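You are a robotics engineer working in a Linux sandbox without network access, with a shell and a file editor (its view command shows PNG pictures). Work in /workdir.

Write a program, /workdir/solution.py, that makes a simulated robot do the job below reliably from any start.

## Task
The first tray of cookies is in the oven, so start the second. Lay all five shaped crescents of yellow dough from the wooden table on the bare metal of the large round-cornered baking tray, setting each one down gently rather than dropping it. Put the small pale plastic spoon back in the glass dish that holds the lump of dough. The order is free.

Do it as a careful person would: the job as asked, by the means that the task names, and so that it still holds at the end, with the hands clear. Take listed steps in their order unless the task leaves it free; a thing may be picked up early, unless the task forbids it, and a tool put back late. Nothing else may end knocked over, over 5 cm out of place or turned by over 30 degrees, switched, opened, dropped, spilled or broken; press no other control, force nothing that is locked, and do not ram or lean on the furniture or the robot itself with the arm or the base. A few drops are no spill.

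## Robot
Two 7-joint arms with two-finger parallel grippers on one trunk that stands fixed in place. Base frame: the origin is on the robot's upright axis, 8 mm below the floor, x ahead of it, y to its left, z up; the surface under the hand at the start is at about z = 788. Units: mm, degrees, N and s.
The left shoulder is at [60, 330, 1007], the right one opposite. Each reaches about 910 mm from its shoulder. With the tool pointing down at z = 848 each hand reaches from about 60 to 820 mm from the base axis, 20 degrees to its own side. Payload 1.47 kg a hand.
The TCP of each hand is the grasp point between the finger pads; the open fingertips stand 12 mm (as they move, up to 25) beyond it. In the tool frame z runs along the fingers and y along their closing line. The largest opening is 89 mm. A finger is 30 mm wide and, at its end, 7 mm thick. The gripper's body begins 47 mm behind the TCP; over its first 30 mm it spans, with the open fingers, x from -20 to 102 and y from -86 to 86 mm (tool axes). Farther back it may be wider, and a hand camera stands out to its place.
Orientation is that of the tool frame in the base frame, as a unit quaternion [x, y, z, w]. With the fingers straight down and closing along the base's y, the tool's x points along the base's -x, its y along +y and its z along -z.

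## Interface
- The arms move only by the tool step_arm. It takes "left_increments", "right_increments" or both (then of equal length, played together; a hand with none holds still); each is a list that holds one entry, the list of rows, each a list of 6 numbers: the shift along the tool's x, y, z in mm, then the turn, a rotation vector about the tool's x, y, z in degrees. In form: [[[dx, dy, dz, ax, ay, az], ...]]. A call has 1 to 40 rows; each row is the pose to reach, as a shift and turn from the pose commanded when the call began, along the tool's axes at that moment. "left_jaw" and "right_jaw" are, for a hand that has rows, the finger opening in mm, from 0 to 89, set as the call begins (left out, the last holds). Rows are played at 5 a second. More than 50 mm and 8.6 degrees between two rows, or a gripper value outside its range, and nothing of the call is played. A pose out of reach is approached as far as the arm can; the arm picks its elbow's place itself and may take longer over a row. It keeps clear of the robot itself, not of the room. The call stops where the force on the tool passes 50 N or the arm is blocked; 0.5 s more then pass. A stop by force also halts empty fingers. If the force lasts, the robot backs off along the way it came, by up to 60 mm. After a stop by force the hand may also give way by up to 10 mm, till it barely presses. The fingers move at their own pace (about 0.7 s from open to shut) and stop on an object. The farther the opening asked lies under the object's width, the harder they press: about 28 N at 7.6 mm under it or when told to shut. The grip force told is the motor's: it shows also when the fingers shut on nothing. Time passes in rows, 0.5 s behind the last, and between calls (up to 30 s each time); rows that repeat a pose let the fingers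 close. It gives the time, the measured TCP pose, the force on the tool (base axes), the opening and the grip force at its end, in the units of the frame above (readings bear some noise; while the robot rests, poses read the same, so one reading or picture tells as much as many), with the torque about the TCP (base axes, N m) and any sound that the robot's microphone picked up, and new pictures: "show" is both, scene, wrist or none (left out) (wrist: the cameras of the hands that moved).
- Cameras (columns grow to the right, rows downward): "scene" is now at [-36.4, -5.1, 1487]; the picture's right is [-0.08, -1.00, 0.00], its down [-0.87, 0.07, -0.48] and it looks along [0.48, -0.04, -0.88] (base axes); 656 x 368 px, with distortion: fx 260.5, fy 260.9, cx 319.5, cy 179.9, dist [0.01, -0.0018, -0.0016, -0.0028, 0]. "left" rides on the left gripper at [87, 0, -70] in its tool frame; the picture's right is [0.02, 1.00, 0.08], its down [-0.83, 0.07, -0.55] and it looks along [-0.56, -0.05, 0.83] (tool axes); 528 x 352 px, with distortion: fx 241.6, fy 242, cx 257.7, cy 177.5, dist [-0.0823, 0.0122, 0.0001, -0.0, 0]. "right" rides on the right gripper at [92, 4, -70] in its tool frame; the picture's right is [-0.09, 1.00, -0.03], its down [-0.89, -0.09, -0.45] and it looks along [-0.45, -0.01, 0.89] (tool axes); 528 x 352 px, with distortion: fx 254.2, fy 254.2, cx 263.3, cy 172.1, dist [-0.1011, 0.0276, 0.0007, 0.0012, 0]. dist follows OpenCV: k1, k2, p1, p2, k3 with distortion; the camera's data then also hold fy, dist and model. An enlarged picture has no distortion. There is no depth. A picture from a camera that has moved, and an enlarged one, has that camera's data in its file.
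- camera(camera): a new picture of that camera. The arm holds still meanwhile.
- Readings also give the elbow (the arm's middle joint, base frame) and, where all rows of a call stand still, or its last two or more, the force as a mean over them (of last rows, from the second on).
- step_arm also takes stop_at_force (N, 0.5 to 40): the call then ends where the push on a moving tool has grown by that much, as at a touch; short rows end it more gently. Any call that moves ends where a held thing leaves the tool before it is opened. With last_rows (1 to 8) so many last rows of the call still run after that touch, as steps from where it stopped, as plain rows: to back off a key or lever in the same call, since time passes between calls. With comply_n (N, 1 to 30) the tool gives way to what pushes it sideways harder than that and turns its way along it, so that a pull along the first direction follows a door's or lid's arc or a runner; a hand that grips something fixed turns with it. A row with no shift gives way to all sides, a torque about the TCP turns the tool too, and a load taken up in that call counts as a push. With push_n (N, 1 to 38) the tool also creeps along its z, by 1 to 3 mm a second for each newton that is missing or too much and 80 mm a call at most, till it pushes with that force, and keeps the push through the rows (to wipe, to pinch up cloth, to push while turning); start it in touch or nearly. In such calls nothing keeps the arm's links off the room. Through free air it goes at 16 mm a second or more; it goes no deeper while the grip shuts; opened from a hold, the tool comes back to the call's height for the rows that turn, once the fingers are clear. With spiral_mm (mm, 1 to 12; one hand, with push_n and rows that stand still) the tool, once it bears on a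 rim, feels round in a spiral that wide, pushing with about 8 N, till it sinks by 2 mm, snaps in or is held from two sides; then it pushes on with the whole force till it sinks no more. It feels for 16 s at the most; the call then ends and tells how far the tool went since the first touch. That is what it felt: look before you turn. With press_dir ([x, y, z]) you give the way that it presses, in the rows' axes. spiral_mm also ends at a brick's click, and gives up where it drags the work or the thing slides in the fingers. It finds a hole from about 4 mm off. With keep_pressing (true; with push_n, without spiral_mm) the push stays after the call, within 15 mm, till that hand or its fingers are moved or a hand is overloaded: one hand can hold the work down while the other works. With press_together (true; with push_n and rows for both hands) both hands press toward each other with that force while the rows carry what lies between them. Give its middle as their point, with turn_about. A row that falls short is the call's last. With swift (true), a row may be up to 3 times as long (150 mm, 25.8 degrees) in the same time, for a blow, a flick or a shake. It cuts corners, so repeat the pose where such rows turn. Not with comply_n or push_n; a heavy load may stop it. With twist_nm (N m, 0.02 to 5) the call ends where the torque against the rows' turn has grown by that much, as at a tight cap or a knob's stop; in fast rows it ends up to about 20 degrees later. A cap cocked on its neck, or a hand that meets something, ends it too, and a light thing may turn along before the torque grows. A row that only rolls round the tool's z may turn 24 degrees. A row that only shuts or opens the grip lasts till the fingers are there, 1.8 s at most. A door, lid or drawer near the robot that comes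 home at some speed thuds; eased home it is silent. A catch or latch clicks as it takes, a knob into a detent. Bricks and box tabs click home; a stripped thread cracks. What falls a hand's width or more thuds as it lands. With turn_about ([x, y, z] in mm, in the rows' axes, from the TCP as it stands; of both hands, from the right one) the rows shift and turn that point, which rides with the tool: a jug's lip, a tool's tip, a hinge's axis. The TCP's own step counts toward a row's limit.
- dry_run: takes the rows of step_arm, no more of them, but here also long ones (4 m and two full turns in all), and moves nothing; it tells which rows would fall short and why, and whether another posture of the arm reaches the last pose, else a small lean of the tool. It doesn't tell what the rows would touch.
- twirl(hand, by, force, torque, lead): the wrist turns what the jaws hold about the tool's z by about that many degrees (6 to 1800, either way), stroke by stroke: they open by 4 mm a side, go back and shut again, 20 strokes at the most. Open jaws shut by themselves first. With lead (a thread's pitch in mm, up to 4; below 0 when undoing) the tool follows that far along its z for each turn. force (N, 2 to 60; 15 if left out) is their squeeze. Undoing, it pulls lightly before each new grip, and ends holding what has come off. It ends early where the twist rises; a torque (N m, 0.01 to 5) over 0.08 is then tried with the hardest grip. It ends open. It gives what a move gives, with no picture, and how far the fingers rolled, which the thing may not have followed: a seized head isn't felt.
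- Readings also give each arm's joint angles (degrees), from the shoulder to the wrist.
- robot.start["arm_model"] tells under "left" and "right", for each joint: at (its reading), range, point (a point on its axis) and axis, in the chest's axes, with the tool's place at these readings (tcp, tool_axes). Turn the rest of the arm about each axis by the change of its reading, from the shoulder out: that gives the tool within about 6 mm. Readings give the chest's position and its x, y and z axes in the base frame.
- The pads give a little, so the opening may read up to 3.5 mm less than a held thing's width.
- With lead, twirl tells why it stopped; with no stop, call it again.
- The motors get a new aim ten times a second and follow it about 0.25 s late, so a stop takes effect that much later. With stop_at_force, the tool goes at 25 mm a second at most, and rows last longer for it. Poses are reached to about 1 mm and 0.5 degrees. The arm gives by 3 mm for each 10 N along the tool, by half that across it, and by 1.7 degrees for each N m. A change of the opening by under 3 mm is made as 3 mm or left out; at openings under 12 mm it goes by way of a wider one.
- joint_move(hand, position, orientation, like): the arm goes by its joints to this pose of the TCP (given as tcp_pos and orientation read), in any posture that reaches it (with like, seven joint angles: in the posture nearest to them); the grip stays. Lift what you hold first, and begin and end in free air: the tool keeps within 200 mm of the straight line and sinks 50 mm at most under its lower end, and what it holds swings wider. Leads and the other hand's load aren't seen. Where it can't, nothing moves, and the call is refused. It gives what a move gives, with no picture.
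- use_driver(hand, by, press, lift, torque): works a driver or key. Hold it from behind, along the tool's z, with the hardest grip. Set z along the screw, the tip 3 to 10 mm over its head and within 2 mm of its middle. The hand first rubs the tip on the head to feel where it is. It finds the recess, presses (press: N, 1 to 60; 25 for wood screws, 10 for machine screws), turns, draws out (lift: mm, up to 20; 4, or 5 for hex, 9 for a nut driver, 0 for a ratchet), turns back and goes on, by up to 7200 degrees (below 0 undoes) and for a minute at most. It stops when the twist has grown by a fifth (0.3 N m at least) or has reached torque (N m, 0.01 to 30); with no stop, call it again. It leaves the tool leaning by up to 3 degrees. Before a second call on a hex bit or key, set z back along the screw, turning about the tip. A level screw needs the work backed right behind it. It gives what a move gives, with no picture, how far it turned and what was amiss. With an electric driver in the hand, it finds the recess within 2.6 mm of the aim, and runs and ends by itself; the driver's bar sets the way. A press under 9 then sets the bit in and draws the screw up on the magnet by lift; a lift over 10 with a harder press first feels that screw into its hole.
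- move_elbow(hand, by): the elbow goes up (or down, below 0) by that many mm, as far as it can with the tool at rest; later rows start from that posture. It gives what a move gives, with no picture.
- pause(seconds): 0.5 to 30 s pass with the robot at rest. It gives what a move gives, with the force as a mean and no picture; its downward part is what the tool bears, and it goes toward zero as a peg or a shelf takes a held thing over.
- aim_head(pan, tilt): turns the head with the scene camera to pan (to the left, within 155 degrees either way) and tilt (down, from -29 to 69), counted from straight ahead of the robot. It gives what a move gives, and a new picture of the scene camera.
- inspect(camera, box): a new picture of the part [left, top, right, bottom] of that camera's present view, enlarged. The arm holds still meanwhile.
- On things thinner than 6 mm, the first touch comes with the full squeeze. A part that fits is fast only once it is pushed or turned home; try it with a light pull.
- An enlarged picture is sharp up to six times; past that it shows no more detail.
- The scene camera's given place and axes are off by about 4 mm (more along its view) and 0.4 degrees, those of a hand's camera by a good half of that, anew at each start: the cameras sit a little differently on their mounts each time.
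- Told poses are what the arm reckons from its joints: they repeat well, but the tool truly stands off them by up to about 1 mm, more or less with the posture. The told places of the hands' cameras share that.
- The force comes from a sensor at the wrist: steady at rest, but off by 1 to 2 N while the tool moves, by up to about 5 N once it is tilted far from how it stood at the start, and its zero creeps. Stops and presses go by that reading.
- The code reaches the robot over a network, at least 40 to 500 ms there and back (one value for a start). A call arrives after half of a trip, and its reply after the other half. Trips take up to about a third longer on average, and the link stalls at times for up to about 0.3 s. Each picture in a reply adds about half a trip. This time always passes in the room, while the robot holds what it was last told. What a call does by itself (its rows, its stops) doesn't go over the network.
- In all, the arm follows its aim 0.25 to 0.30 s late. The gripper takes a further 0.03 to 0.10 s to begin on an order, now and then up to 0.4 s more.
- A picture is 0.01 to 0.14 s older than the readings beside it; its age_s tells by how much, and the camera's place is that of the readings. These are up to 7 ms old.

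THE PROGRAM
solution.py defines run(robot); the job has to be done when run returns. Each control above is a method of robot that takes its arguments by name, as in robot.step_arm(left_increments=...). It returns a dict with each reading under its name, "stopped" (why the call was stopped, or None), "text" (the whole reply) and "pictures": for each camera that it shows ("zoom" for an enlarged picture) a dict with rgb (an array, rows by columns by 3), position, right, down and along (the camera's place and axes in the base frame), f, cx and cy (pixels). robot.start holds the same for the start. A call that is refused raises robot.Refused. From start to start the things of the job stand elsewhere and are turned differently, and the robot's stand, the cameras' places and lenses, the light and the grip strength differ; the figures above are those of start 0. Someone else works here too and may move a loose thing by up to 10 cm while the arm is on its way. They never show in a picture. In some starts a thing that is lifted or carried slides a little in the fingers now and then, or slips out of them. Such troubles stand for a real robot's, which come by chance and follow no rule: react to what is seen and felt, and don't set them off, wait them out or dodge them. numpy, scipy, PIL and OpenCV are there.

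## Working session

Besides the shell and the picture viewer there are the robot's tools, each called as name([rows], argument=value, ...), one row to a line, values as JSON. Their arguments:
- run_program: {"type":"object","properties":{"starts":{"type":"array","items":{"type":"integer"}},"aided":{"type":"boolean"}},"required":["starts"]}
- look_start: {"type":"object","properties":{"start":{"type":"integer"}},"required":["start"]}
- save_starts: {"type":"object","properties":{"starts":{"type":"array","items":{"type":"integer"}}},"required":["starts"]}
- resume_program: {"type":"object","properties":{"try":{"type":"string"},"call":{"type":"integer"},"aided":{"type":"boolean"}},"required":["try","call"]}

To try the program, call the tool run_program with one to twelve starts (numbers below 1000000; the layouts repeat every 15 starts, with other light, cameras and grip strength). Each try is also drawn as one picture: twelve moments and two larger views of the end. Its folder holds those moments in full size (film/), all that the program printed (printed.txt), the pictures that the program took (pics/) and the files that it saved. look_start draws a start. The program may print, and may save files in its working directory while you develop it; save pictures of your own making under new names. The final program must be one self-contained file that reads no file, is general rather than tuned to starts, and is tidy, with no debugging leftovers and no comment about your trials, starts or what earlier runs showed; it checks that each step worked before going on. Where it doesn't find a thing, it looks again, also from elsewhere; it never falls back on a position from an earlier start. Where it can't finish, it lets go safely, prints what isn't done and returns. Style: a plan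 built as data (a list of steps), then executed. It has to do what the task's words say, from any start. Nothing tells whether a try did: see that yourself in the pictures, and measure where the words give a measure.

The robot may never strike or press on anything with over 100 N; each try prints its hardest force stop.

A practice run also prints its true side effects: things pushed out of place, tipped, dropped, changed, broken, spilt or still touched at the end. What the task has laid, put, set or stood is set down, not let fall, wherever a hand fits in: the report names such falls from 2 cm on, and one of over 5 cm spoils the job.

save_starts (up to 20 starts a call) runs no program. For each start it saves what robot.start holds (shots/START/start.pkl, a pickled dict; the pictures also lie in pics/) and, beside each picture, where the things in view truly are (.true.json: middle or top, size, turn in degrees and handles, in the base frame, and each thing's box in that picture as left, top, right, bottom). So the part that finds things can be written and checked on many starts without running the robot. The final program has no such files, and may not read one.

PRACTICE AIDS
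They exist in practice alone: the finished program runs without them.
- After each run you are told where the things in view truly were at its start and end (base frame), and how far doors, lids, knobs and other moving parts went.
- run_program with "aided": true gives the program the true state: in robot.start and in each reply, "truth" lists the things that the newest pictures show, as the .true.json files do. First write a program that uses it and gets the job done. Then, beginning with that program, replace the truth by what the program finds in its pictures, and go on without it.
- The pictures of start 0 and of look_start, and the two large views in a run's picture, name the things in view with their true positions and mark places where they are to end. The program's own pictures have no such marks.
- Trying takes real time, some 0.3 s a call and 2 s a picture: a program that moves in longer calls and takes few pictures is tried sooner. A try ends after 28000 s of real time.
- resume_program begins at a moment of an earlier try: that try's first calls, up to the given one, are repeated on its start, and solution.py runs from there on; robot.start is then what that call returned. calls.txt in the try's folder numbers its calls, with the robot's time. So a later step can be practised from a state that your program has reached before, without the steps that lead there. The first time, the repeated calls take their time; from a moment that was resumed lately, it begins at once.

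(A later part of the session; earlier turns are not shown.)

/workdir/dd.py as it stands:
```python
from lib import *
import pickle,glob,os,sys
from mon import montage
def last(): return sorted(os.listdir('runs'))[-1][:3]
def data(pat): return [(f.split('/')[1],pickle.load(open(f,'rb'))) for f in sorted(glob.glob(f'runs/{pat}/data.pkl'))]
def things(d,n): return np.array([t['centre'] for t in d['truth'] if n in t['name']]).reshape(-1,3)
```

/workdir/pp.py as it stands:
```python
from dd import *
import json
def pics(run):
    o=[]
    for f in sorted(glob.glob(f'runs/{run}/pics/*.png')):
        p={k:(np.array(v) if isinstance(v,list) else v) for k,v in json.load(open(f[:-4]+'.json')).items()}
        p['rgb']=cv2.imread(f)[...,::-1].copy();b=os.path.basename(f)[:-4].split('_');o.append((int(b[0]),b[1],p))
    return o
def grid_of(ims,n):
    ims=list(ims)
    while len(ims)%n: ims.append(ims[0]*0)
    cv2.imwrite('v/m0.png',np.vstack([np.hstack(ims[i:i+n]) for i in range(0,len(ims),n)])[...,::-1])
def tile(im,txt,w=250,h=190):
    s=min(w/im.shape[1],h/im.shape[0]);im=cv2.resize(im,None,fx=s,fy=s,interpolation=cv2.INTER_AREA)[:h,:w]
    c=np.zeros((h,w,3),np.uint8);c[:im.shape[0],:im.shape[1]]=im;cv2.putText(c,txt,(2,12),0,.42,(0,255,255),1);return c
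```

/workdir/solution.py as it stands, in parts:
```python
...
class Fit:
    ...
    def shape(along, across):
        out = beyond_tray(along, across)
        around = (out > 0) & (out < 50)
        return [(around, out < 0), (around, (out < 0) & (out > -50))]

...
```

run_program(starts=[1005,2011,3002,4008,5014,60005,70011,80002,90008,123459,234565,345671])

```text
start 1005: the program ran to its end; ended at 521 s after 256 calls; force stops 0; side effects: none; picture: runs/036_start1005/film.png
truly, at the start (base frame, mm): dough crescent middle [520.0, 373.0, 794.0]; round-cornered baking tray middle [607.0, 5.0, 803.0], turned -84.0 degrees; dough crescent middle [541.0, 276.0, 794.0]; dough crescent middle [751.0, 257.0, 794.0]; dough crescent middle [602.0, 291.0, 794.0]; dough crescent middle [359.0, 350.0, 794.0]; plastic spoon middle [332.0, -398.0, 790.0], turned -85.0 degrees; glass dish middle [535.0, -389.0, 810.0], turned -72.0 degrees; dough bit middle [506.0, -369.0, 798.0]; dough bit middle [539.0, -362.0, 797.0]
truly, at the end (base frame, mm): dough crescent middle [630.0, 72.0, 797.0]; round-cornered baking tray middle [607.0, 5.0, 803.0], turned -84.0 degrees; dough crescent middle [696.0, 77.0, 797.0]; dough crescent middle [505.0, 54.0, 799.0]; dough crescent middle [568.0, 68.0, 797.0]; dough crescent middle [446.0, 63.0, 797.0]; plastic spoon middle [516.0, -360.0, 804.0], turned 43.0 degrees; glass dish middle [535.0, -389.0, 810.0], turned -72.0 degrees; mixer speed slider middle [721.0, -648.0, 942.0], slid to 0.0 (shut 0.0, open 24.0); dough lump middle [548.0, -410.0, 808.0]; dough bit middle [506.0, -369.0, 798.0]; dough bit middle [539.0, -362.0, 797.0]; hand mixer middle [692.0, -652.0, 863.0], turned -83.0 degrees
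truly, parts that move: mixer speed slider slides from 0 (shut) to 24 (open) mm: 0 at the start, 0 to 0 on the way, 0 at the end
lay crescent 1 on the tray: the crescent has stayed on the table
All done.

start 2011: the program ran to its end; ended at 362 s after 224 calls; force stops 0; side effects: none; picture: runs/036_start2011/film.png
truly, at the start (base frame, mm): dough crescent middle [576.0, 409.0, 785.0]; round-cornered baking tray middle [613.0, 21.0, 794.0], turned 98.0 degrees; dough crescent middle [528.0, 388.0, 785.0]; dough crescent middle [455.0, 261.0, 785.0]; dough crescent middle [710.0, 428.0, 785.0]; dough crescent middle [472.0, 375.0, 785.0]; plastic spoon middle [416.0, -414.0, 781.0], turned -32.0 degrees; glass dish middle [748.0, -378.0, 801.0], turned 77.0 degrees
truly, at the end (base frame, mm): dough crescent middle [502.0, 67.0, 788.0]; round-cornered baking tray middle [613.0, 21.0, 794.0], turned 98.0 degrees; dough crescent middle [699.0, 92.0, 788.0]; dough crescent middle [566.0, 76.0, 788.0]; dough crescent middle [451.0, 78.0, 788.0]; dough crescent middle [636.0, 83.0, 788.0]; plastic spoon middle [759.0, -403.0, 793.0], turned 9.0 degrees; glass dish middle [748.0, -378.0, 801.0], turned 77.0 degrees; mixer speed slider middle [731.0, -609.0, 933.0], slid to 0.0 (shut 0.0, open 24.0); hand mixer middle [703.0, -615.0, 854.0], turned -80.0 degrees; dough bit middle [731.0, -399.0, 788.0]; dough lump middle [748.0, -353.0, 799.0]; dough bit middle [763.0, -410.0, 789.0]
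truly, parts that move: mixer speed slider slides from 0 (shut) to 24 (open) mm: 0 at the start, 0 to 0 on the way, 0 at the end; left mixer spindle turns from 0 (shut) to 360 (open) degrees: 0 at the start, 0 to 0 on the way, 0 at the end
All done.

start 3002: the program ran to its end; ended at 403 s after 225 calls; force stops 0; side effects: none; picture: runs/036_start3002/film.png
truly, at the start (base frame, mm): dough crescent middle [322.0, 303.0, 791.0]; round-cornered baking tray middle [551.0, -17.0, 801.0], turned -81.0 degrees; dough crescent middle [476.0, 212.0, 791.0]; dough crescent middle [631.0, 282.0, 791.0]; dough crescent middle [719.0, 345.0, 791.0]; dough crescent middle [295.0, 243.0, 791.0]; plastic spoon middle [316.0, -455.0, 788.0], turned -91.0 degrees; glass dish middle [541.0, -422.0, 807.0], turned -80.0 degrees
truly, at the end (base frame, mm): dough crescent middle [575.0, 48.0, 794.0]; round-cornered baking tray middle [551.0, -17.0, 801.0], turned -81.0 degrees; dough crescent middle [639.0, 58.0, 794.0]; dough crescent middle [505.0, 40.0, 794.0]; dough crescent middle [446.0, 27.0, 794.0]; dough crescent middle [378.0, 20.0, 794.0]; plastic spoon middle [523.0, -388.0, 802.0], turned 33.0 degrees; glass dish middle [541.0, -422.0, 807.0], turned -80.0 degrees; mixer speed slider middle [695.0, -664.0, 940.0], slid to 0.0 (shut 0.0, open 24.0); dough lump middle [551.0, -445.0, 805.0]; dough bit middle [515.0, -398.0, 796.0]; dough bit middle [549.0, -396.0, 795.0]; hand mixer middle [667.0, -670.0, 861.0], turned -80.0 degrees
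truly, parts that move: mixer speed slider slides from 0 (shut) to 24 (open) mm: 0 at the start, 0 to 0 on the way, 0 at the end
All done.

start 4008: the program ran to its end; ended at 360 s after 222 calls; force stops 0; side effects: none; picture: runs/036_start4008/film.png
truly, at the start (base frame, mm): dough crescent middle [277.0, 349.0, 784.0]; round-cornered baking tray middle [558.0, -9.0, 793.0], turned 93.0 degrees; dough crescent middle [355.0, 226.0, 784.0]; dough crescent middle [707.0, 376.0, 783.0]; dough crescent middle [472.0, 358.0, 784.0]; dough crescent middle [496.0, 307.0, 784.0]; plastic spoon middle [283.0, -411.0, 780.0], turned 125.0 degrees; glass dish middle [674.0, -409.0, 800.0], turned -3.0 degrees
truly, at the end (base frame, mm): dough crescent middle [460.0, 47.0, 787.0]; round-cornered baking tray middle [558.0, -9.0, 793.0], turned 93.0 degrees; dough crescent middle [588.0, 51.0, 787.0]; dough crescent middle [398.0, 43.0, 786.0]; dough crescent middle [525.0, 49.0, 787.0]; dough crescent middle [649.0, 55.0, 787.0]; plastic spoon middle [637.0, -419.0, 794.0], turned 110.0 degrees; glass dish middle [674.0, -409.0, 800.0], turned -3.0 degrees; mixer speed slider middle [647.0, -664.0, 932.0], slid to 0.0 (shut 0.0, open 24.0); dough bit middle [645.0, -428.0, 788.0]; dough bit middle [651.0, -395.0, 787.0]; hand mixer middle [618.0, -668.0, 853.0], turned -84.0 degrees; dough lump middle [699.0, -404.0, 798.0]
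truly, parts that move: mixer speed slider slides from 0 (shut) to 24 (open) mm: 0 at the start, 0 to 0 on the way, 0 at the end
All done.

start 5014: the program ran to its end; ended at 344 s after 227 calls; force stops 0; side effects: none; picture: runs/036_start5014/film.png
truly, at the start (base frame, mm): dough crescent middle [536.0, 338.0, 778.0]; round-cornered baking tray middle [467.0, -20.0, 788.0], turned -84.0 degrees; dough crescent middle [659.0, 301.0, 778.0]; dough crescent middle [602.0, 314.0, 778.0]; dough crescent middle [437.0, 321.0, 778.0]; dough crescent middle [264.0, 331.0, 778.0]; plastic spoon middle [221.0, -521.0, 775.0], turned 69.0 degrees; glass dish middle [549.0, -471.0, 794.0], turned -124.0 degrees
truly, at the end (base frame, mm): dough crescent middle [491.0, 44.0, 781.0]; round-cornered baking tray middle [467.0, -20.0, 788.0], turned -84.0 degrees; dough crescent middle [426.0, 36.0, 781.0]; dough crescent middle [365.0, 27.0, 781.0]; dough crescent middle [566.0, 71.0, 781.0]; dough crescent middle [302.0, 19.0, 781.0]; plastic spoon middle [554.0, -444.0, 786.0], turned 167.0 degrees; glass dish middle [549.0, -471.0, 794.0], turned -124.0 degrees; mixer speed slider middle [610.0, -704.0, 927.0], slid to 0.0 (shut 0.0, open 24.0); dough lump middle [540.0, -494.0, 792.0]; dough bit middle [547.0, -436.0, 783.0]; dough bit middle [573.0, -458.0, 782.0]; hand mixer middle [581.0, -706.0, 848.0], turned -88.0 degrees
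truly, parts that move: mixer speed slider slides from 0 (shut) to 24 (open) mm: 0 at the start, 0 to 0 on the way, 0 at the end
All done.

start 60005: the program ran to its end; ended at 399 s after 224 calls; force stops 0; side effects: none; picture: runs/036_start60005/film.png
truly, at the start (base frame, mm): dough crescent middle [537.0, 269.0, 777.0]; round-cornered baking tray middle [578.0, -32.0, 787.0], turned -82.0 degrees; dough crescent middle [541.0, 327.0, 777.0]; dough crescent middle [676.0, 320.0, 777.0]; dough crescent middle [743.0, 244.0, 777.0]; dough crescent middle [296.0, 300.0, 777.0]; plastic spoon middle [345.0, -408.0, 773.0], turned 136.0 degrees; glass dish middle [599.0, -432.0, 793.0], turned -44.0 degrees
truly, at the end (base frame, mm): dough crescent middle [670.0, 41.0, 780.0]; round-cornered baking tray middle [578.0, -32.0, 787.0], turned -82.0 degrees; dough crescent middle [598.0, 33.0, 780.0]; dough crescent middle [406.0, 6.0, 780.0]; dough crescent middle [471.0, 14.0, 780.0]; dough crescent middle [535.0, 24.0, 780.0]; plastic spoon middle [573.0, -423.0, 785.0], turned -112.0 degrees; glass dish middle [599.0, -432.0, 793.0], turned -44.0 degrees; dough bit middle [564.0, -429.0, 781.0]; dough lump middle [621.0, -445.0, 791.0]; dough bit middle [590.0, -407.0, 780.0]; mixer speed slider middle [713.0, -681.0, 926.0], slid to 0.0 (shut 0.0, open 24.0); hand mixer middle [684.0, -687.0, 847.0], turned -81.0 degrees
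truly, parts that move: mixer speed slider slides from 0 (shut) to 24 (open) mm: 0 at the start, 0 to 0 on the way, 0 at the end; left mixer spindle turns from 0 (shut) to 360 (open) degrees: 0 at the start, 0 to 0 on the way, 0 at the end
All done.

start 70011: the program ran to its end; ended at 405 s after 250 calls; force stops 0; side effects: none; picture: runs/036_start70011/film.png
truly, at the start (base frame, mm): dough crescent middle [278.0, 282.0, 788.0]; round-cornered baking tray middle [567.0, -32.0, 797.0], turned -95.0 degrees; dough crescent middle [414.0, 237.0, 788.0]; dough crescent middle [763.0, 222.0, 788.0]; dough crescent middle [808.0, 346.0, 788.0]; dough crescent middle [347.0, 229.0, 788.0]; plastic spoon middle [413.0, -561.0, 784.0], turned 29.0 degrees; glass dish middle [658.0, -446.0, 804.0], turned -14.0 degrees; dough bit middle [638.0, -429.0, 791.0]; dough bit middle [626.0, -461.0, 792.0]
truly, at the end (base frame, mm): dough crescent middle [605.0, 25.0, 791.0]; round-cornered baking tray middle [567.0, -32.0, 797.0], turned -95.0 degrees; dough crescent middle [669.0, 20.0, 791.0]; dough crescent middle [411.0, 46.0, 791.0]; dough crescent middle [463.0, 3.0, 791.0]; dough crescent middle [540.0, 32.0, 791.0]; plastic spoon middle [620.0, -446.0, 798.0], turned -84.0 degrees; glass dish middle [658.0, -446.0, 804.0], turned -14.0 degrees; mixer speed slider middle [634.0, -689.0, 936.0], slid to 0.0 (shut 0.0, open 24.0); dough bit middle [626.0, -461.0, 792.0]; dough bit middle [638.0, -429.0, 791.0]; dough lump middle [683.0, -447.0, 802.0]; hand mixer middle [605.0, -691.0, 857.0], turned -88.0 degrees
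truly, parts that move: mixer speed slider slides from 0 (shut) to 24 (open) mm: 0 at the start, 0 to 0 on the way, 0 at the end
All done.

start 80002: the program ran to its end; ended at 352 s after 224 calls; force stops 0; side effects: none; picture: runs/036_start80002/film.png
truly, at the start (base frame, mm): dough crescent middle [680.0, 340.0, 790.0]; round-cornered baking tray middle [606.0, -12.0, 799.0], turned 97.0 degrees; dough crescent middle [749.0, 313.0, 790.0]; dough crescent middle [423.0, 295.0, 789.0]; dough crescent middle [578.0, 392.0, 790.0]; dough crescent middle [312.0, 332.0, 790.0]; plastic spoon middle [331.0, -486.0, 786.0], turned -85.0 degrees; glass dish middle [575.0, -383.0, 806.0], turned -87.0 degrees
truly, at the end (base frame, mm): dough crescent middle [627.0, 55.0, 793.0]; round-cornered baking tray middle [606.0, -12.0, 799.0], turned 97.0 degrees; dough crescent middle [498.0, 38.0, 793.0]; dough crescent middle [561.0, 48.0, 792.0]; dough crescent middle [691.0, 59.0, 793.0]; dough crescent middle [438.0, 28.0, 793.0]; plastic spoon middle [566.0, -355.0, 798.0], turned 21.0 degrees; glass dish middle [575.0, -383.0, 806.0], turned -87.0 degrees; dough lump middle [582.0, -407.0, 804.0]; mixer speed slider middle [756.0, -623.0, 938.0], slid to 0.0 (shut 0.0, open 24.0); dough bit middle [553.0, -356.0, 794.0]; dough bit middle [587.0, -358.0, 793.0]; hand mixer middle [728.0, -629.0, 859.0], turned -82.0 degrees
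truly, parts that move: mixer speed slider slides from 0 (shut) to 24 (open) mm: 0 at the start, 0 to 0 on the way, 0 at the end
All done.

start 90008: the program ran to its end; ended at 484 s after 297 calls; force stops 0; side effects: none; picture: runs/036_start90008/film.png
truly, at the start (base frame, mm): dough crescent middle [467.0, 244.0, 778.0]; round-cornered baking tray middle [637.0, -124.0, 788.0], turned -90.0 degrees; dough crescent middle [585.0, 166.0, 778.0]; dough crescent middle [791.0, 165.0, 778.0]; dough crescent middle [787.0, 216.0, 778.0]; dough crescent middle [445.0, 183.0, 778.0]; plastic spoon middle [400.0, -514.0, 775.0], turned 50.0 degrees; glass dish middle [649.0, -492.0, 794.0], turned 16.0 degrees; dough bit middle [622.0, -486.0, 782.0]
truly, at the end (base frame, mm): dough crescent middle [605.0, -65.0, 781.0]; round-cornered baking tray middle [637.0, -124.0, 788.0], turned -90.0 degrees; dough crescent middle [472.0, -58.0, 782.0]; dough crescent middle [477.0, -137.0, 781.0]; dough crescent middle [539.0, -65.0, 782.0]; dough crescent middle [535.0, -142.0, 782.0]; plastic spoon middle [631.0, -513.0, 786.0], turned -53.0 degrees; glass dish middle [649.0, -492.0, 794.0], turned 16.0 degrees; dough bit middle [622.0, -486.0, 782.0]; dough lump middle [671.0, -479.0, 792.0]; dough bit middle [628.0, -520.0, 783.0]; mixer speed slider middle [678.0, -785.0, 927.0], slid to 0.0 (shut 0.0, open 24.0)
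truly, parts that move: mixer speed slider slides from 0 (shut) to 24 (open) mm: 0 at the start, 0 to 0 on the way, 0 at the end
lay crescent 1 on the tray: the crescent has stayed on the table
All done.

start 123459: the program ran to its end; ended at 415 s after 240 calls; force stops 0; side effects: none; picture: runs/036_start123459/film.png
truly, at the start (base frame, mm): dough crescent middle [525.0, 248.0, 788.0]; round-cornered baking tray middle [596.0, -155.0, 797.0], turned -92.0 degrees; dough crescent middle [626.0, 170.0, 788.0]; dough crescent middle [812.0, 116.0, 788.0]; dough crescent middle [666.0, 84.0, 788.0]; dough crescent middle [354.0, 193.0, 788.0]; plastic spoon middle [335.0, -653.0, 784.0], turned 92.0 degrees; glass dish middle [560.0, -520.0, 804.0], turned -101.0 degrees; dough bit middle [545.0, -488.0, 792.0]; dough bit middle [577.0, -499.0, 791.0]
truly, at the end (base frame, mm): dough crescent middle [496.0, -87.0, 791.0]; round-cornered baking tray middle [596.0, -155.0, 797.0], turned -92.0 degrees; dough crescent middle [574.0, -71.0, 791.0]; dough crescent middle [493.0, -156.0, 791.0]; dough crescent middle [437.0, -89.0, 791.0]; dough crescent middle [558.0, -160.0, 791.0]; plastic spoon middle [553.0, -493.0, 796.0], turned -170.0 degrees; glass dish middle [560.0, -520.0, 804.0], turned -101.0 degrees; dough bit middle [545.0, -488.0, 792.0]; dough lump middle [561.0, -545.0, 802.0]; dough bit middle [577.0, -499.0, 791.0]
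All done.

start 234565: the program ran to its end; ended at 421 s after 257 calls; force stops 0; side effects: none; picture: runs/036_start234565/film.png
truly, at the start (base frame, mm): dough crescent middle [360.0, 337.0, 794.0]; round-cornered baking tray middle [567.0, 30.0, 803.0], turned 95.0 degrees; dough crescent middle [545.0, 287.0, 794.0]; dough crescent middle [592.0, 338.0, 793.0]; dough crescent middle [733.0, 359.0, 794.0]; dough crescent middle [483.0, 390.0, 794.0]; plastic spoon middle [328.0, -541.0, 790.0], turned -68.0 degrees; glass dish middle [567.0, -366.0, 810.0], turned -66.0 degrees; dough bit middle [536.0, -349.0, 798.0]; dough bit middle [568.0, -339.0, 797.0]
truly, at the end (base frame, mm): dough crescent middle [656.0, 100.0, 797.0]; round-cornered baking tray middle [567.0, 30.0, 803.0], turned 95.0 degrees; dough crescent middle [598.0, 94.0, 797.0]; dough crescent middle [533.0, 88.0, 796.0]; dough crescent middle [462.0, 84.0, 797.0]; dough crescent middle [399.0, 79.0, 798.0]; plastic spoon middle [542.0, -336.0, 804.0], turned 48.0 degrees; glass dish middle [567.0, -366.0, 810.0], turned -66.0 degrees; mixer speed slider middle [714.0, -606.0, 942.0], slid to 0.0 (shut 0.0, open 24.0); dough lump middle [582.0, -386.0, 808.0]; dough bit middle [536.0, -349.0, 798.0]; dough bit middle [568.0, -339.0, 797.0]; hand mixer middle [685.0, -613.0, 863.0], turned -79.0 degrees
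truly, parts that move: mixer speed slider slides from 0 (shut) to 24 (open) mm: 0 at the start, 0 to 0 on the way, 0 at the end
lay crescent 3 on the tray: the crescent has stayed on the table
All done.

start 345671: the program ran to its end; ended at 386 s after 253 calls; force stops 0; side effects: none; picture: runs/036_start345671/film.png
truly, at the start (base frame, mm): dough crescent middle [344.0, 273.0, 795.0]; round-cornered baking tray middle [575.0, -103.0, 804.0], turned -94.0 degrees; dough crescent middle [542.0, 278.0, 795.0]; dough crescent middle [511.0, 151.0, 795.0]; dough crescent middle [628.0, 264.0, 795.0]; dough crescent middle [451.0, 277.0, 795.0]; plastic spoon middle [241.0, -375.0, 791.0], turned 44.0 degrees; glass dish middle [608.0, -498.0, 811.0], turned -108.0 degrees
truly, at the end (base frame, mm): dough crescent middle [611.0, -116.0, 798.0]; round-cornered baking tray middle [575.0, -103.0, 804.0], turned -94.0 degrees; dough crescent middle [547.0, -45.0, 798.0]; dough crescent middle [487.0, -38.0, 798.0]; dough crescent middle [420.0, -33.0, 798.0]; dough crescent middle [619.0, -25.0, 798.0]; plastic spoon middle [613.0, -460.0, 806.0], turned 4.0 degrees; glass dish middle [608.0, -498.0, 811.0], turned -108.0 degrees; dough bit middle [596.0, -466.0, 799.0]; dough lump middle [606.0, -523.0, 809.0]; dough bit middle [627.0, -480.0, 798.0]; mixer speed slider middle [571.0, -766.0, 943.0], slid to 0.0 (shut 0.0, open 24.0); hand mixer middle [542.0, -765.0, 864.0], turned -93.0 degrees
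truly, parts that move: mixer speed slider slides from 0 (shut) to 24 (open) mm: 0 at the start, 0 to 0 on the way, 0 at the end
All done.
```

```bash
cd /workdir && cp solution.py final_b.py && rm -rf src_v36 && cp -r src src_v36 && cat > t47.py <<'EOF'
import sys,glob,numpy as np,cv2
from pp import *
T=[]
for r in sorted(glob.glob('runs/'+sys.argv[1]),key=lambda r:int(r.split('start')[1])):
    P=[x for x in pics(r[5:]) if x[1]=='zoom']
    L=[p for n,c,p in P if p['position'][1]>-260][-5:];R=[p for n,c,p in P if p['position'][1]<-260][-1]
    for p in L:
        h,w=p['rgb'].shape[:2];k=int(min(h,w)*.28);T.append(tile(p['rgb'][h//2-k:h//2+k,w//2-k:w//2+k],r.split('start')[1],125,125))
    T.append(tile(R['rgb'],'',125,125))
grid_of(T,12)
EOF
python t47.py '036_*'
```

```text
(no output)
```

View /workdir/v/m0.png

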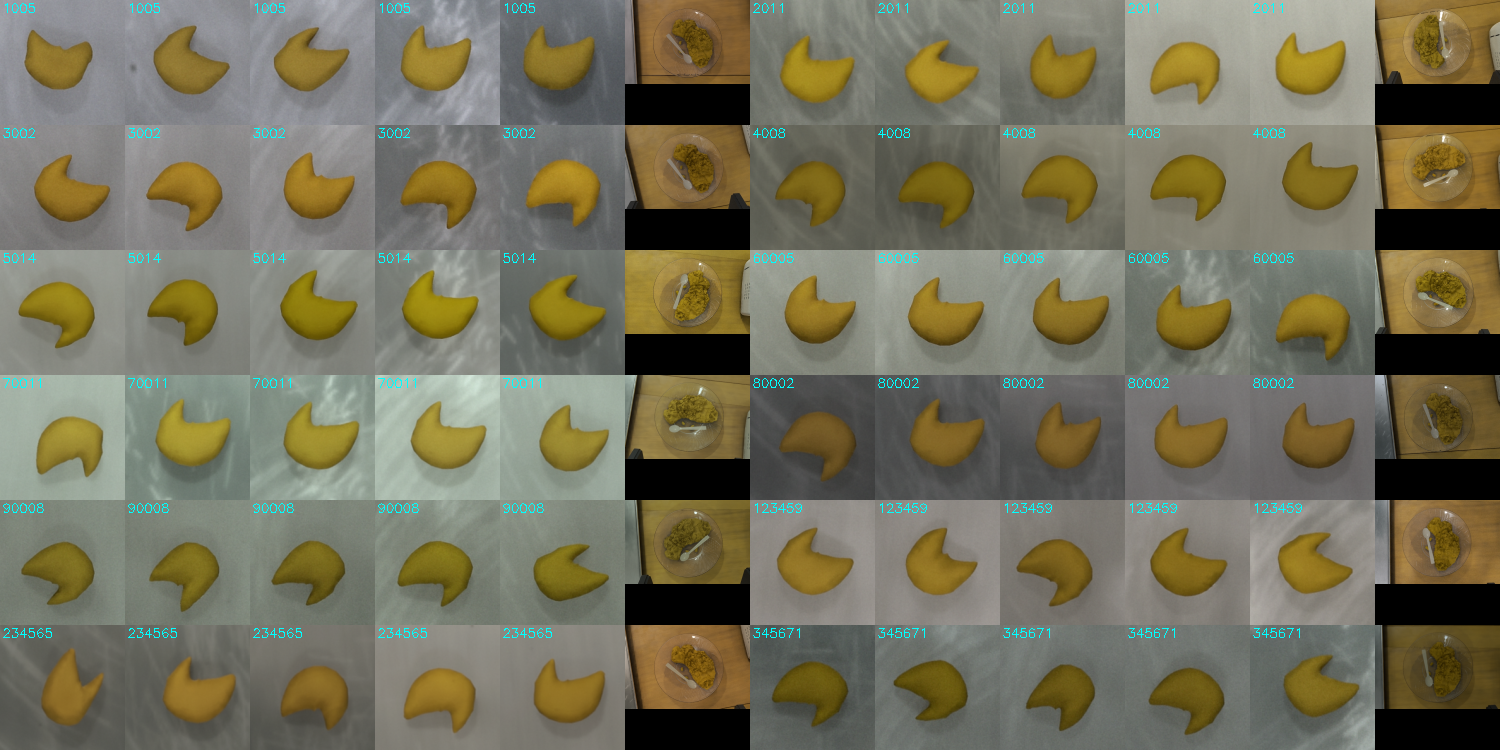

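View /workdir/runs/036_start1005/film.png

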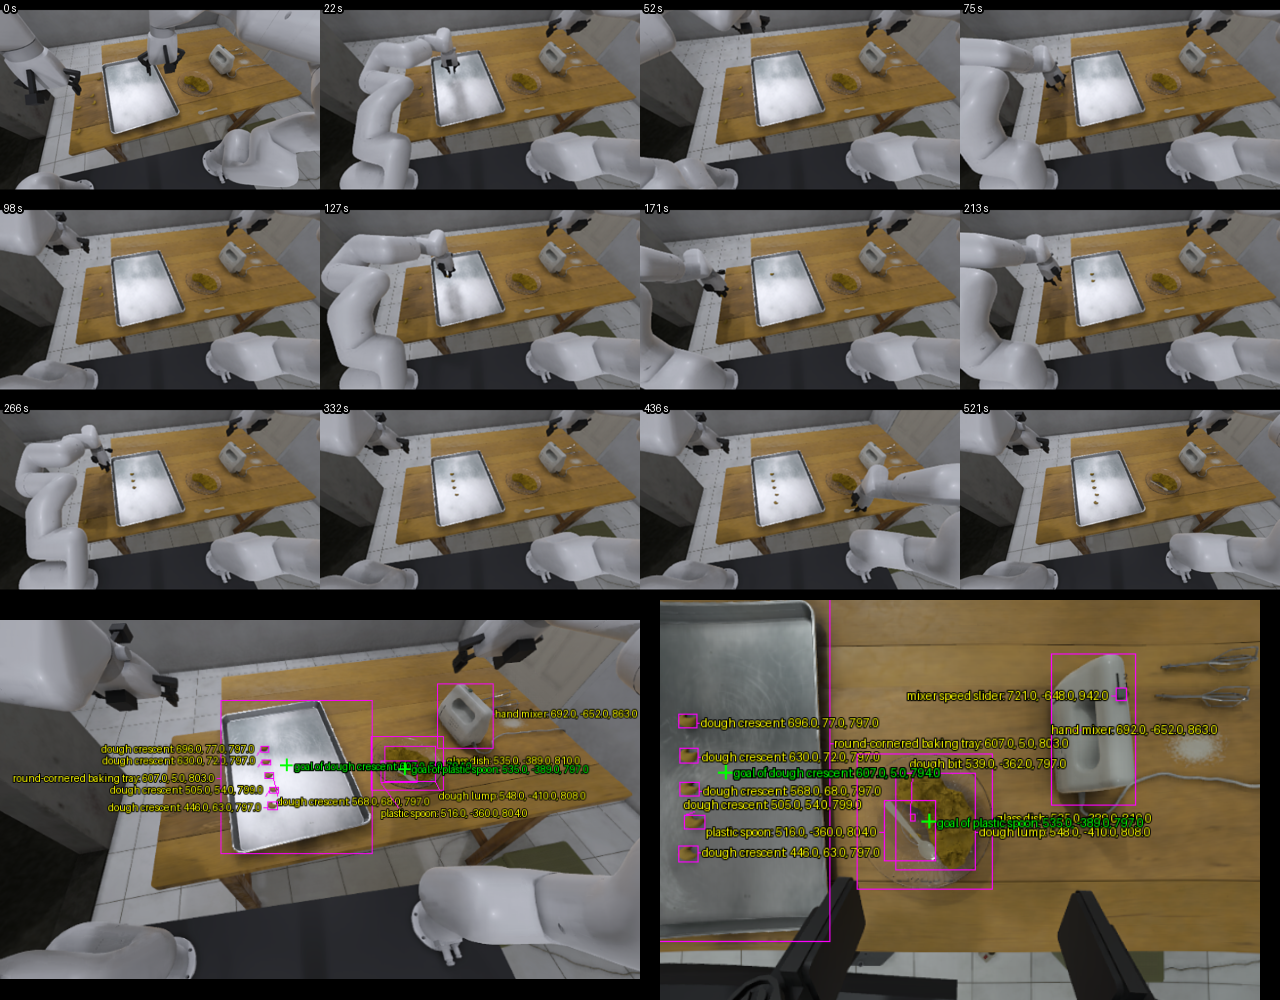

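run_program(starts=[417,418,419,555552,666673,777779,888888,999999,15008,31416,271828,141424])

```text
start 417: the program ran to its end; ended at 389 s after 223 calls; force stops 0; side effects: none; picture: runs/037_start417/film.png
truly, at the start (base frame, mm): dough crescent middle [307.0, 320.0, 786.0]; round-cornered baking tray middle [600.0, -26.0, 795.0], turned -83.0 degrees; dough crescent middle [720.0, 263.0, 786.0]; dough crescent middle [533.0, 345.0, 786.0]; dough crescent middle [525.0, 270.0, 786.0]; dough crescent middle [258.0, 229.0, 786.0]; plastic spoon middle [339.0, -330.0, 782.0], turned -1.0 degrees; glass dish middle [618.0, -466.0, 802.0], turned -64.0 degrees
truly, at the end (base frame, mm): dough crescent middle [495.0, 21.0, 789.0]; round-cornered baking tray middle [600.0, -26.0, 795.0], turned -83.0 degrees; dough crescent middle [561.0, 29.0, 789.0]; dough crescent middle [625.0, 37.0, 789.0]; dough crescent middle [684.0, 46.0, 789.0]; dough crescent middle [429.0, 16.0, 789.0]; plastic spoon middle [593.0, -437.0, 796.0], turned 48.0 degrees; glass dish middle [618.0, -466.0, 802.0], turned -64.0 degrees; mixer speed slider middle [721.0, -677.0, 934.0], slid to 0.0 (shut 0.0, open 24.0); dough bit middle [587.0, -450.0, 790.0]; dough lump middle [634.0, -485.0, 800.0]; dough bit middle [619.0, -439.0, 789.0]; hand mixer middle [692.0, -682.0, 855.0], turned -82.0 degrees
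truly, parts that move: mixer speed slider slides from 0 (shut) to 24 (open) mm: 0 at the start, 0 to 0 on the way, 0 at the end
All done.

start 418: the program ran to its end; ended at 1072 s after 627 calls; force stops 0; side effects: crescent is still touched; picture: runs/037_start418/film.png
truly, at the start (base frame, mm): dough crescent middle [562.0, 162.0, 793.0]; round-cornered baking tray middle [594.0, -132.0, 802.0], turned -92.0 degrees; dough crescent middle [460.0, 231.0, 793.0]; dough crescent middle [812.0, 135.0, 793.0]; dough crescent middle [764.0, 198.0, 793.0]; dough crescent middle [329.0, 169.0, 793.0]; plastic spoon middle [288.0, -369.0, 789.0], turned -33.0 degrees; glass dish middle [662.0, -554.0, 809.0], turned -57.0 degrees
truly, at the end (base frame, mm): dough crescent middle [564.0, -73.0, 796.0]; round-cornered baking tray middle [594.0, -132.0, 802.0], turned -92.0 degrees; dough crescent middle [623.0, -71.0, 796.0]; dough crescent middle [529.0, 206.0, 1122.0]; dough crescent middle [429.0, -63.0, 796.0]; dough crescent middle [494.0, -67.0, 796.0]; plastic spoon middle [633.0, -530.0, 803.0], turned 55.0 degrees; glass dish middle [662.0, -554.0, 809.0], turned -57.0 degrees; dough bit middle [629.0, -543.0, 797.0]; dough bit middle [660.0, -528.0, 796.0]; dough lump middle [680.0, -572.0, 807.0]; mixer speed slider middle [609.0, -795.0, 941.0], slid to 0.0 (shut 0.0, open 24.0)
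truly, parts that move: mixer speed slider slides from 0 (shut) to 24 (open) mm: 0 at the start, 0 to 0 on the way, 0 at the end; left mixer spindle turns from 0 (shut) to 360 (open) degrees: 0 at the start, 0 to 0 on the way, 0 at the end
see that the crescents lie flat: the crescent isn't where it was pushed to
lay crescent 5 on the tray: the crescent no longer lies as it did
lay crescent 5 on the tray: the crescent no longer lies as it did
lay crescent 5 on the tray: the crescent no longer lies as it did
lay crescent 5 on the tray: no crescent was found on the table
lay crescent 5 on the tray: the crescent no longer lies as it did
lay crescent 5 on the tray: the crescent no longer lies as it did
Not done: lay crescent 5 on the tray; see that the crescents lie flat

start 419: the program ran to its end; ended at 367 s after 224 calls; force stops 0; side effects: none; picture: runs/037_start419/film.png
truly, at the start (base frame, mm): dough crescent middle [481.0, 300.0, 785.0]; round-cornered baking tray middle [618.0, -87.0, 795.0], turned -93.0 degrees; dough crescent middle [358.0, 277.0, 785.0]; dough crescent middle [473.0, 178.0, 785.0]; dough crescent middle [688.0, 166.0, 785.0]; dough crescent middle [544.0, 291.0, 785.0]; plastic spoon middle [298.0, -566.0, 782.0], turned 33.0 degrees; glass dish middle [552.0, -483.0, 801.0], turned -51.0 degrees
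truly, at the end (base frame, mm): dough crescent middle [658.0, -30.0, 788.0]; round-cornered baking tray middle [618.0, -87.0, 795.0], turned -93.0 degrees; dough crescent middle [588.0, -92.0, 789.0]; dough crescent middle [527.0, -20.0, 788.0]; dough crescent middle [462.0, -16.0, 788.0]; dough crescent middle [592.0, -26.0, 788.0]; plastic spoon middle [523.0, -466.0, 795.0], turned 62.0 degrees; glass dish middle [552.0, -483.0, 801.0], turned -51.0 degrees; dough lump middle [572.0, -498.0, 799.0]; dough bit middle [518.0, -474.0, 790.0]; dough bit middle [547.0, -456.0, 789.0]; mixer speed slider middle [619.0, -749.0, 934.0], slid to 0.0 (shut 0.0, open 24.0); hand mixer middle [590.0, -749.0, 855.0], turned -92.0 degrees
truly, parts that move: mixer speed slider slides from 0 (shut) to 24 (open) mm: 0 at the start, 0 to 0 on the way, 0 at the end; left mixer spindle turns from 0 (shut) to 360 (open) degrees: 0 at the start, 0 to 0 on the way, 0 at the end
All done.

start 555552: the program ran to its end; ended at 371 s after 229 calls; force stops 0; side effects: none; picture: runs/037_start555552/film.png
truly, at the start (base frame, mm): dough crescent middle [307.0, 319.0, 786.0]; round-cornered baking tray middle [600.0, -26.0, 795.0], turned -83.0 degrees; dough crescent middle [720.0, 263.0, 786.0]; dough crescent middle [534.0, 345.0, 786.0]; dough crescent middle [525.0, 270.0, 786.0]; dough crescent middle [259.0, 229.0, 786.0]; plastic spoon middle [339.0, -330.0, 782.0], turned -1.0 degrees; glass dish middle [618.0, -466.0, 802.0], turned -64.0 degrees; dough bit middle [587.0, -450.0, 790.0]; dough bit middle [619.0, -439.0, 789.0]
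truly, at the end (base frame, mm): dough crescent middle [507.0, -14.0, 791.0]; round-cornered baking tray middle [600.0, -26.0, 795.0], turned -83.0 degrees; dough crescent middle [617.0, 19.0, 789.0]; dough crescent middle [564.0, 30.0, 789.0]; dough crescent middle [687.0, 50.0, 789.0]; dough crescent middle [427.0, 17.0, 789.0]; plastic spoon middle [600.0, -443.0, 794.0], turned 44.0 degrees; glass dish middle [618.0, -466.0, 802.0], turned -64.0 degrees; dough bit middle [587.0, -450.0, 790.0]; dough lump middle [633.0, -485.0, 800.0]; mixer speed slider middle [721.0, -678.0, 934.0], slid to 0.0 (shut 0.0, open 24.0); dough bit middle [619.0, -439.0, 789.0]; hand mixer middle [692.0, -683.0, 855.0], turned -82.0 degrees
truly, parts that move: mixer speed slider slides from 0 (shut) to 24 (open) mm: 0 at the start, 0 to 0 on the way, 0 at the end
All done.

start 666673: the program ran to its end; ended at 476 s after 283 calls; force stops 0; side effects: none; picture: runs/037_start666673/film.png
truly, at the start (base frame, mm): dough crescent middle [562.0, 162.0, 793.0]; round-cornered baking tray middle [594.0, -132.0, 802.0], turned -92.0 degrees; dough crescent middle [460.0, 231.0, 793.0]; dough crescent middle [812.0, 135.0, 793.0]; dough crescent middle [764.0, 198.0, 793.0]; dough crescent middle [329.0, 169.0, 793.0]; plastic spoon middle [288.0, -369.0, 789.0], turned -33.0 degrees; glass dish middle [662.0, -554.0, 809.0], turned -57.0 degrees
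truly, at the end (base frame, mm): dough crescent middle [565.0, -69.0, 796.0]; round-cornered baking tray middle [594.0, -132.0, 802.0], turned -92.0 degrees; dough crescent middle [623.0, -69.0, 796.0]; dough crescent middle [580.0, -144.0, 796.0]; dough crescent middle [429.0, -62.0, 796.0]; dough crescent middle [495.0, -65.0, 796.0]; plastic spoon middle [644.0, -532.0, 801.0], turned 52.0 degrees; glass dish middle [662.0, -554.0, 809.0], turned -57.0 degrees; dough bit middle [629.0, -543.0, 797.0]; dough bit middle [660.0, -528.0, 796.0]; dough lump middle [680.0, -572.0, 807.0]; mixer speed slider middle [609.0, -795.0, 941.0], slid to 0.0 (shut 0.0, open 24.0)
truly, parts that move: mixer speed slider slides from 0 (shut) to 24 (open) mm: 0 at the start, 0 to 0 on the way, 0 at the end; left mixer spindle turns from 0 (shut) to 360 (open) degrees: 0 at the start, 0 to 0 on the way, 0 at the end
lay crescent 5 on the tray: the left hand didn't get to [815. 135.]: it fell short
lay crescent 5 on the tray: the crescent isn't where it was pushed to
All done.

start 777779: the program ran to its end; ended at 342 s after 225 calls; force stops 0; side effects: none; picture: runs/037_start777779/film.png
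truly, at the start (base frame, mm): dough crescent middle [481.0, 300.0, 785.0]; round-cornered baking tray middle [618.0, -87.0, 795.0], turned -93.0 degrees; dough crescent middle [358.0, 277.0, 785.0]; dough crescent middle [473.0, 178.0, 785.0]; dough crescent middle [688.0, 166.0, 785.0]; dough crescent middle [544.0, 291.0, 785.0]; plastic spoon middle [298.0, -566.0, 782.0], turned 33.0 degrees; glass dish middle [552.0, -483.0, 801.0], turned -51.0 degrees
truly, at the end (base frame, mm): dough crescent middle [591.0, -27.0, 788.0]; round-cornered baking tray middle [618.0, -87.0, 795.0], turned -93.0 degrees; dough crescent middle [463.0, -14.0, 788.0]; dough crescent middle [588.0, -93.0, 788.0]; dough crescent middle [529.0, -20.0, 788.0]; dough crescent middle [654.0, -29.0, 788.0]; plastic spoon middle [522.0, -458.0, 796.0], turned 62.0 degrees; glass dish middle [552.0, -483.0, 801.0], turned -51.0 degrees; dough lump middle [572.0, -498.0, 799.0]; dough bit middle [519.0, -474.0, 790.0]; dough bit middle [547.0, -456.0, 789.0]; mixer speed slider middle [619.0, -749.0, 934.0], slid to 0.0 (shut 0.0, open 24.0); hand mixer middle [590.0, -749.0, 855.0], turned -92.0 degrees
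truly, parts that move: mixer speed slider slides from 0 (shut) to 24 (open) mm: 0 at the start, 0 to 0 on the way, 0 at the end; left mixer spindle turns from 0 (shut) to 360 (open) degrees: 0 at the start, 0 to 0 on the way, 0 at the end
All done.

start 888888: the program ran to its end; ended at 452 s after 222 calls; force stops 0; side effects: none; picture: runs/037_start888888/film.png
truly, at the start (base frame, mm): dough crescent middle [277.0, 349.0, 784.0]; round-cornered baking tray middle [558.0, -9.0, 793.0], turned 93.0 degrees; dough crescent middle [355.0, 226.0, 784.0]; dough crescent middle [707.0, 376.0, 783.0]; dough crescent middle [472.0, 358.0, 784.0]; dough crescent middle [496.0, 307.0, 784.0]; plastic spoon middle [283.0, -411.0, 780.0], turned 125.0 degrees; glass dish middle [674.0, -409.0, 800.0], turned -3.0 degrees
truly, at the end (base frame, mm): dough crescent middle [461.0, 44.0, 787.0]; round-cornered baking tray middle [558.0, -9.0, 793.0], turned 93.0 degrees; dough crescent middle [590.0, 48.0, 787.0]; dough crescent middle [396.0, 41.0, 786.0]; dough crescent middle [526.0, 47.0, 787.0]; dough crescent middle [650.0, 52.0, 787.0]; plastic spoon middle [646.0, -417.0, 792.0], turned 105.0 degrees; glass dish middle [674.0, -409.0, 800.0], turned -3.0 degrees; mixer speed slider middle [647.0, -664.0, 932.0], slid to 0.0 (shut 0.0, open 24.0); dough bit middle [645.0, -428.0, 788.0]; dough bit middle [651.0, -395.0, 787.0]; hand mixer middle [618.0, -668.0, 853.0], turned -84.0 degrees; dough lump middle [699.0, -404.0, 798.0]
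truly, parts that move: mixer speed slider slides from 0 (shut) to 24 (open) mm: 0 at the start, 0 to 0 on the way, 0 at the end
All done.

start 999999: the program ran to its end; ended at 438 s after 242 calls; force stops 0; side effects: none; picture: runs/037_start999999/film.png
truly, at the start (base frame, mm): dough crescent middle [525.0, 248.0, 788.0]; round-cornered baking tray middle [596.0, -155.0, 797.0], turned -92.0 degrees; dough crescent middle [626.0, 170.0, 788.0]; dough crescent middle [812.0, 116.0, 788.0]; dough crescent middle [666.0, 84.0, 788.0]; dough crescent middle [354.0, 193.0, 788.0]; plastic spoon middle [335.0, -653.0, 784.0], turned 92.0 degrees; glass dish middle [560.0, -520.0, 804.0], turned -101.0 degrees; dough bit middle [545.0, -488.0, 792.0]; dough bit middle [577.0, -499.0, 791.0]; dough lump middle [561.0, -545.0, 802.0]
truly, at the end (base frame, mm): dough crescent middle [556.0, -94.0, 791.0]; round-cornered baking tray middle [596.0, -155.0, 797.0], turned -92.0 degrees; dough crescent middle [633.0, -76.0, 791.0]; dough crescent middle [556.0, -160.0, 791.0]; dough crescent middle [485.0, -109.0, 791.0]; dough crescent middle [429.0, -87.0, 791.0]; plastic spoon middle [555.0, -493.0, 796.0], turned -170.0 degrees; glass dish middle [560.0, -520.0, 804.0], turned -101.0 degrees; dough bit middle [545.0, -488.0, 792.0]; dough lump middle [561.0, -545.0, 802.0]; dough bit middle [577.0, -499.0, 791.0]; mixer speed slider middle [612.0, -818.0, 936.0], slid to 0.0 (shut 0.0, open 24.0)
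truly, parts that move: mixer speed slider slides from 0 (shut) to 24 (open) mm: 0 at the start, 0 to 0 on the way, 0 at the end
All done.

start 15008: the program ran to its end; ended at 389 s after 247 calls; force stops 0; side effects: none; picture: runs/037_start15008/film.png
truly, at the start (base frame, mm): dough crescent middle [467.0, 244.0, 778.0]; round-cornered baking tray middle [637.0, -124.0, 788.0], turned -90.0 degrees; dough crescent middle [585.0, 166.0, 778.0]; dough crescent middle [791.0, 165.0, 778.0]; dough crescent middle [787.0, 216.0, 778.0]; dough crescent middle [445.0, 183.0, 778.0]; plastic spoon middle [400.0, -514.0, 775.0], turned 50.0 degrees; glass dish middle [649.0, -492.0, 794.0], turned 16.0 degrees
truly, at the end (base frame, mm): dough crescent middle [547.0, -61.0, 781.0]; round-cornered baking tray middle [637.0, -124.0, 788.0], turned -90.0 degrees; dough crescent middle [604.0, -59.0, 781.0]; dough crescent middle [481.0, -131.0, 781.0]; dough crescent middle [482.0, -61.0, 781.0]; dough crescent middle [548.0, -132.0, 781.0]; plastic spoon middle [629.0, -511.0, 786.0], turned -53.0 degrees; glass dish middle [649.0, -492.0, 794.0], turned 16.0 degrees; dough bit middle [622.0, -486.0, 782.0]; dough lump middle [671.0, -479.0, 792.0]; dough bit middle [628.0, -520.0, 783.0]; mixer speed slider middle [678.0, -785.0, 927.0], slid to 0.0 (shut 0.0, open 24.0)
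truly, parts that move: mixer speed slider slides from 0 (shut) to 24 (open) mm: 0 at the start, 0 to 0 on the way, 0 at the end
All done.

start 31416: the program ran to its end; ended at 514 s after 249 calls; force stops 0; side effects: none; picture: runs/037_start31416/film.png
truly, at the start (base frame, mm): dough crescent middle [278.0, 282.0, 788.0]; round-cornered baking tray middle [567.0, -32.0, 797.0], turned -95.0 degrees; dough crescent middle [414.0, 237.0, 788.0]; dough crescent middle [763.0, 222.0, 788.0]; dough crescent middle [808.0, 346.0, 788.0]; dough crescent middle [347.0, 229.0, 788.0]; plastic spoon middle [413.0, -561.0, 784.0], turned 29.0 degrees; glass dish middle [658.0, -446.0, 804.0], turned -14.0 degrees; dough bit middle [638.0, -429.0, 791.0]; dough bit middle [626.0, -461.0, 792.0]
truly, at the end (base frame, mm): dough crescent middle [602.0, 24.0, 791.0]; round-cornered baking tray middle [567.0, -32.0, 797.0], turned -95.0 degrees; dough crescent middle [664.0, 19.0, 791.0]; dough crescent middle [410.0, 42.0, 791.0]; dough crescent middle [543.0, 29.0, 791.0]; dough crescent middle [473.0, 37.0, 791.0]; plastic spoon middle [625.0, -455.0, 797.0], turned -83.0 degrees; glass dish middle [658.0, -446.0, 804.0], turned -14.0 degrees; mixer speed slider middle [634.0, -689.0, 936.0], slid to 0.0 (shut 0.0, open 24.0); dough bit middle [626.0, -461.0, 792.0]; dough bit middle [638.0, -429.0, 791.0]; dough lump middle [683.0, -447.0, 802.0]; hand mixer middle [605.0, -691.0, 857.0], turned -88.0 degrees
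truly, parts that move: mixer speed slider slides from 0 (shut) to 24 (open) mm: 0 at the start, 0 to 0 on the way, 0 at the end
All done.

start 271828: the program ran to its end; ended at 496 s after 260 calls; force stops 0; side effects: none; picture: runs/037_start271828/film.png
truly, at the start (base frame, mm): dough crescent middle [562.0, 162.0, 793.0]; round-cornered baking tray middle [594.0, -132.0, 802.0], turned -92.0 degrees; dough crescent middle [460.0, 231.0, 793.0]; dough crescent middle [812.0, 135.0, 793.0]; dough crescent middle [764.0, 198.0, 793.0]; dough crescent middle [329.0, 169.0, 793.0]; plastic spoon middle [288.0, -369.0, 789.0], turned -33.0 degrees; glass dish middle [662.0, -554.0, 809.0], turned -57.0 degrees
truly, at the end (base frame, mm): dough crescent middle [550.0, -90.0, 796.0]; round-cornered baking tray middle [594.0, -132.0, 802.0], turned -92.0 degrees; dough crescent middle [620.0, -72.0, 796.0]; dough crescent middle [559.0, -144.0, 798.0]; dough crescent middle [426.0, -66.0, 796.0]; dough crescent middle [490.0, -67.0, 796.0]; plastic spoon middle [635.0, -527.0, 804.0], turned 55.0 degrees; glass dish middle [662.0, -554.0, 809.0], turned -57.0 degrees; dough bit middle [629.0, -543.0, 797.0]; dough bit middle [660.0, -528.0, 796.0]; dough lump middle [680.0, -572.0, 807.0]; mixer speed slider middle [609.0, -795.0, 941.0], slid to 0.0 (shut 0.0, open 24.0)
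truly, parts that move: mixer speed slider slides from 0 (shut) to 24 (open) mm: 0 at the start, 0 to 0 on the way, 0 at the end; left mixer spindle turns from 0 (shut) to 360 (open) degrees: 0 at the start, 0 to 0 on the way, 0 at the end
All done.

start 141424: the program ran to its end; ended at 353 s after 223 calls; force stops 0; side effects: none; picture: runs/037_start141424/film.png
truly, at the start (base frame, mm): dough crescent middle [536.0, 338.0, 778.0]; round-cornered baking tray middle [467.0, -20.0, 788.0], turned -84.0 degrees; dough crescent middle [659.0, 301.0, 778.0]; dough crescent middle [602.0, 314.0, 778.0]; dough crescent middle [437.0, 321.0, 778.0]; dough crescent middle [264.0, 331.0, 778.0]; plastic spoon middle [221.0, -521.0, 775.0], turned 69.0 degrees; glass dish middle [549.0, -471.0, 794.0], turned -124.0 degrees; dough bit middle [547.0, -436.0, 783.0]
truly, at the end (base frame, mm): dough crescent middle [504.0, 64.0, 781.0]; round-cornered baking tray middle [467.0, -20.0, 788.0], turned -84.0 degrees; dough crescent middle [443.0, 58.0, 781.0]; dough crescent middle [365.0, 28.0, 781.0]; dough crescent middle [553.0, 52.0, 781.0]; dough crescent middle [281.0, 9.0, 781.0]; plastic spoon middle [554.0, -444.0, 786.0], turned 167.0 degrees; glass dish middle [549.0, -471.0, 794.0], turned -124.0 degrees; mixer speed slider middle [610.0, -704.0, 927.0], slid to 0.0 (shut 0.0, open 24.0); dough lump middle [540.0, -494.0, 792.0]; dough bit middle [547.0, -436.0, 783.0]; dough bit middle [573.0, -458.0, 782.0]; hand mixer middle [581.0, -706.0, 848.0], turned -88.0 degrees
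truly, parts that move: mixer speed slider slides from 0 (shut) to 24 (open) mm: 0 at the start, 0 to 0 on the way, 0 at the end
All done.
```

```bash
cd /workdir && python t47.py '037_*'
```

```text
(no output)
```

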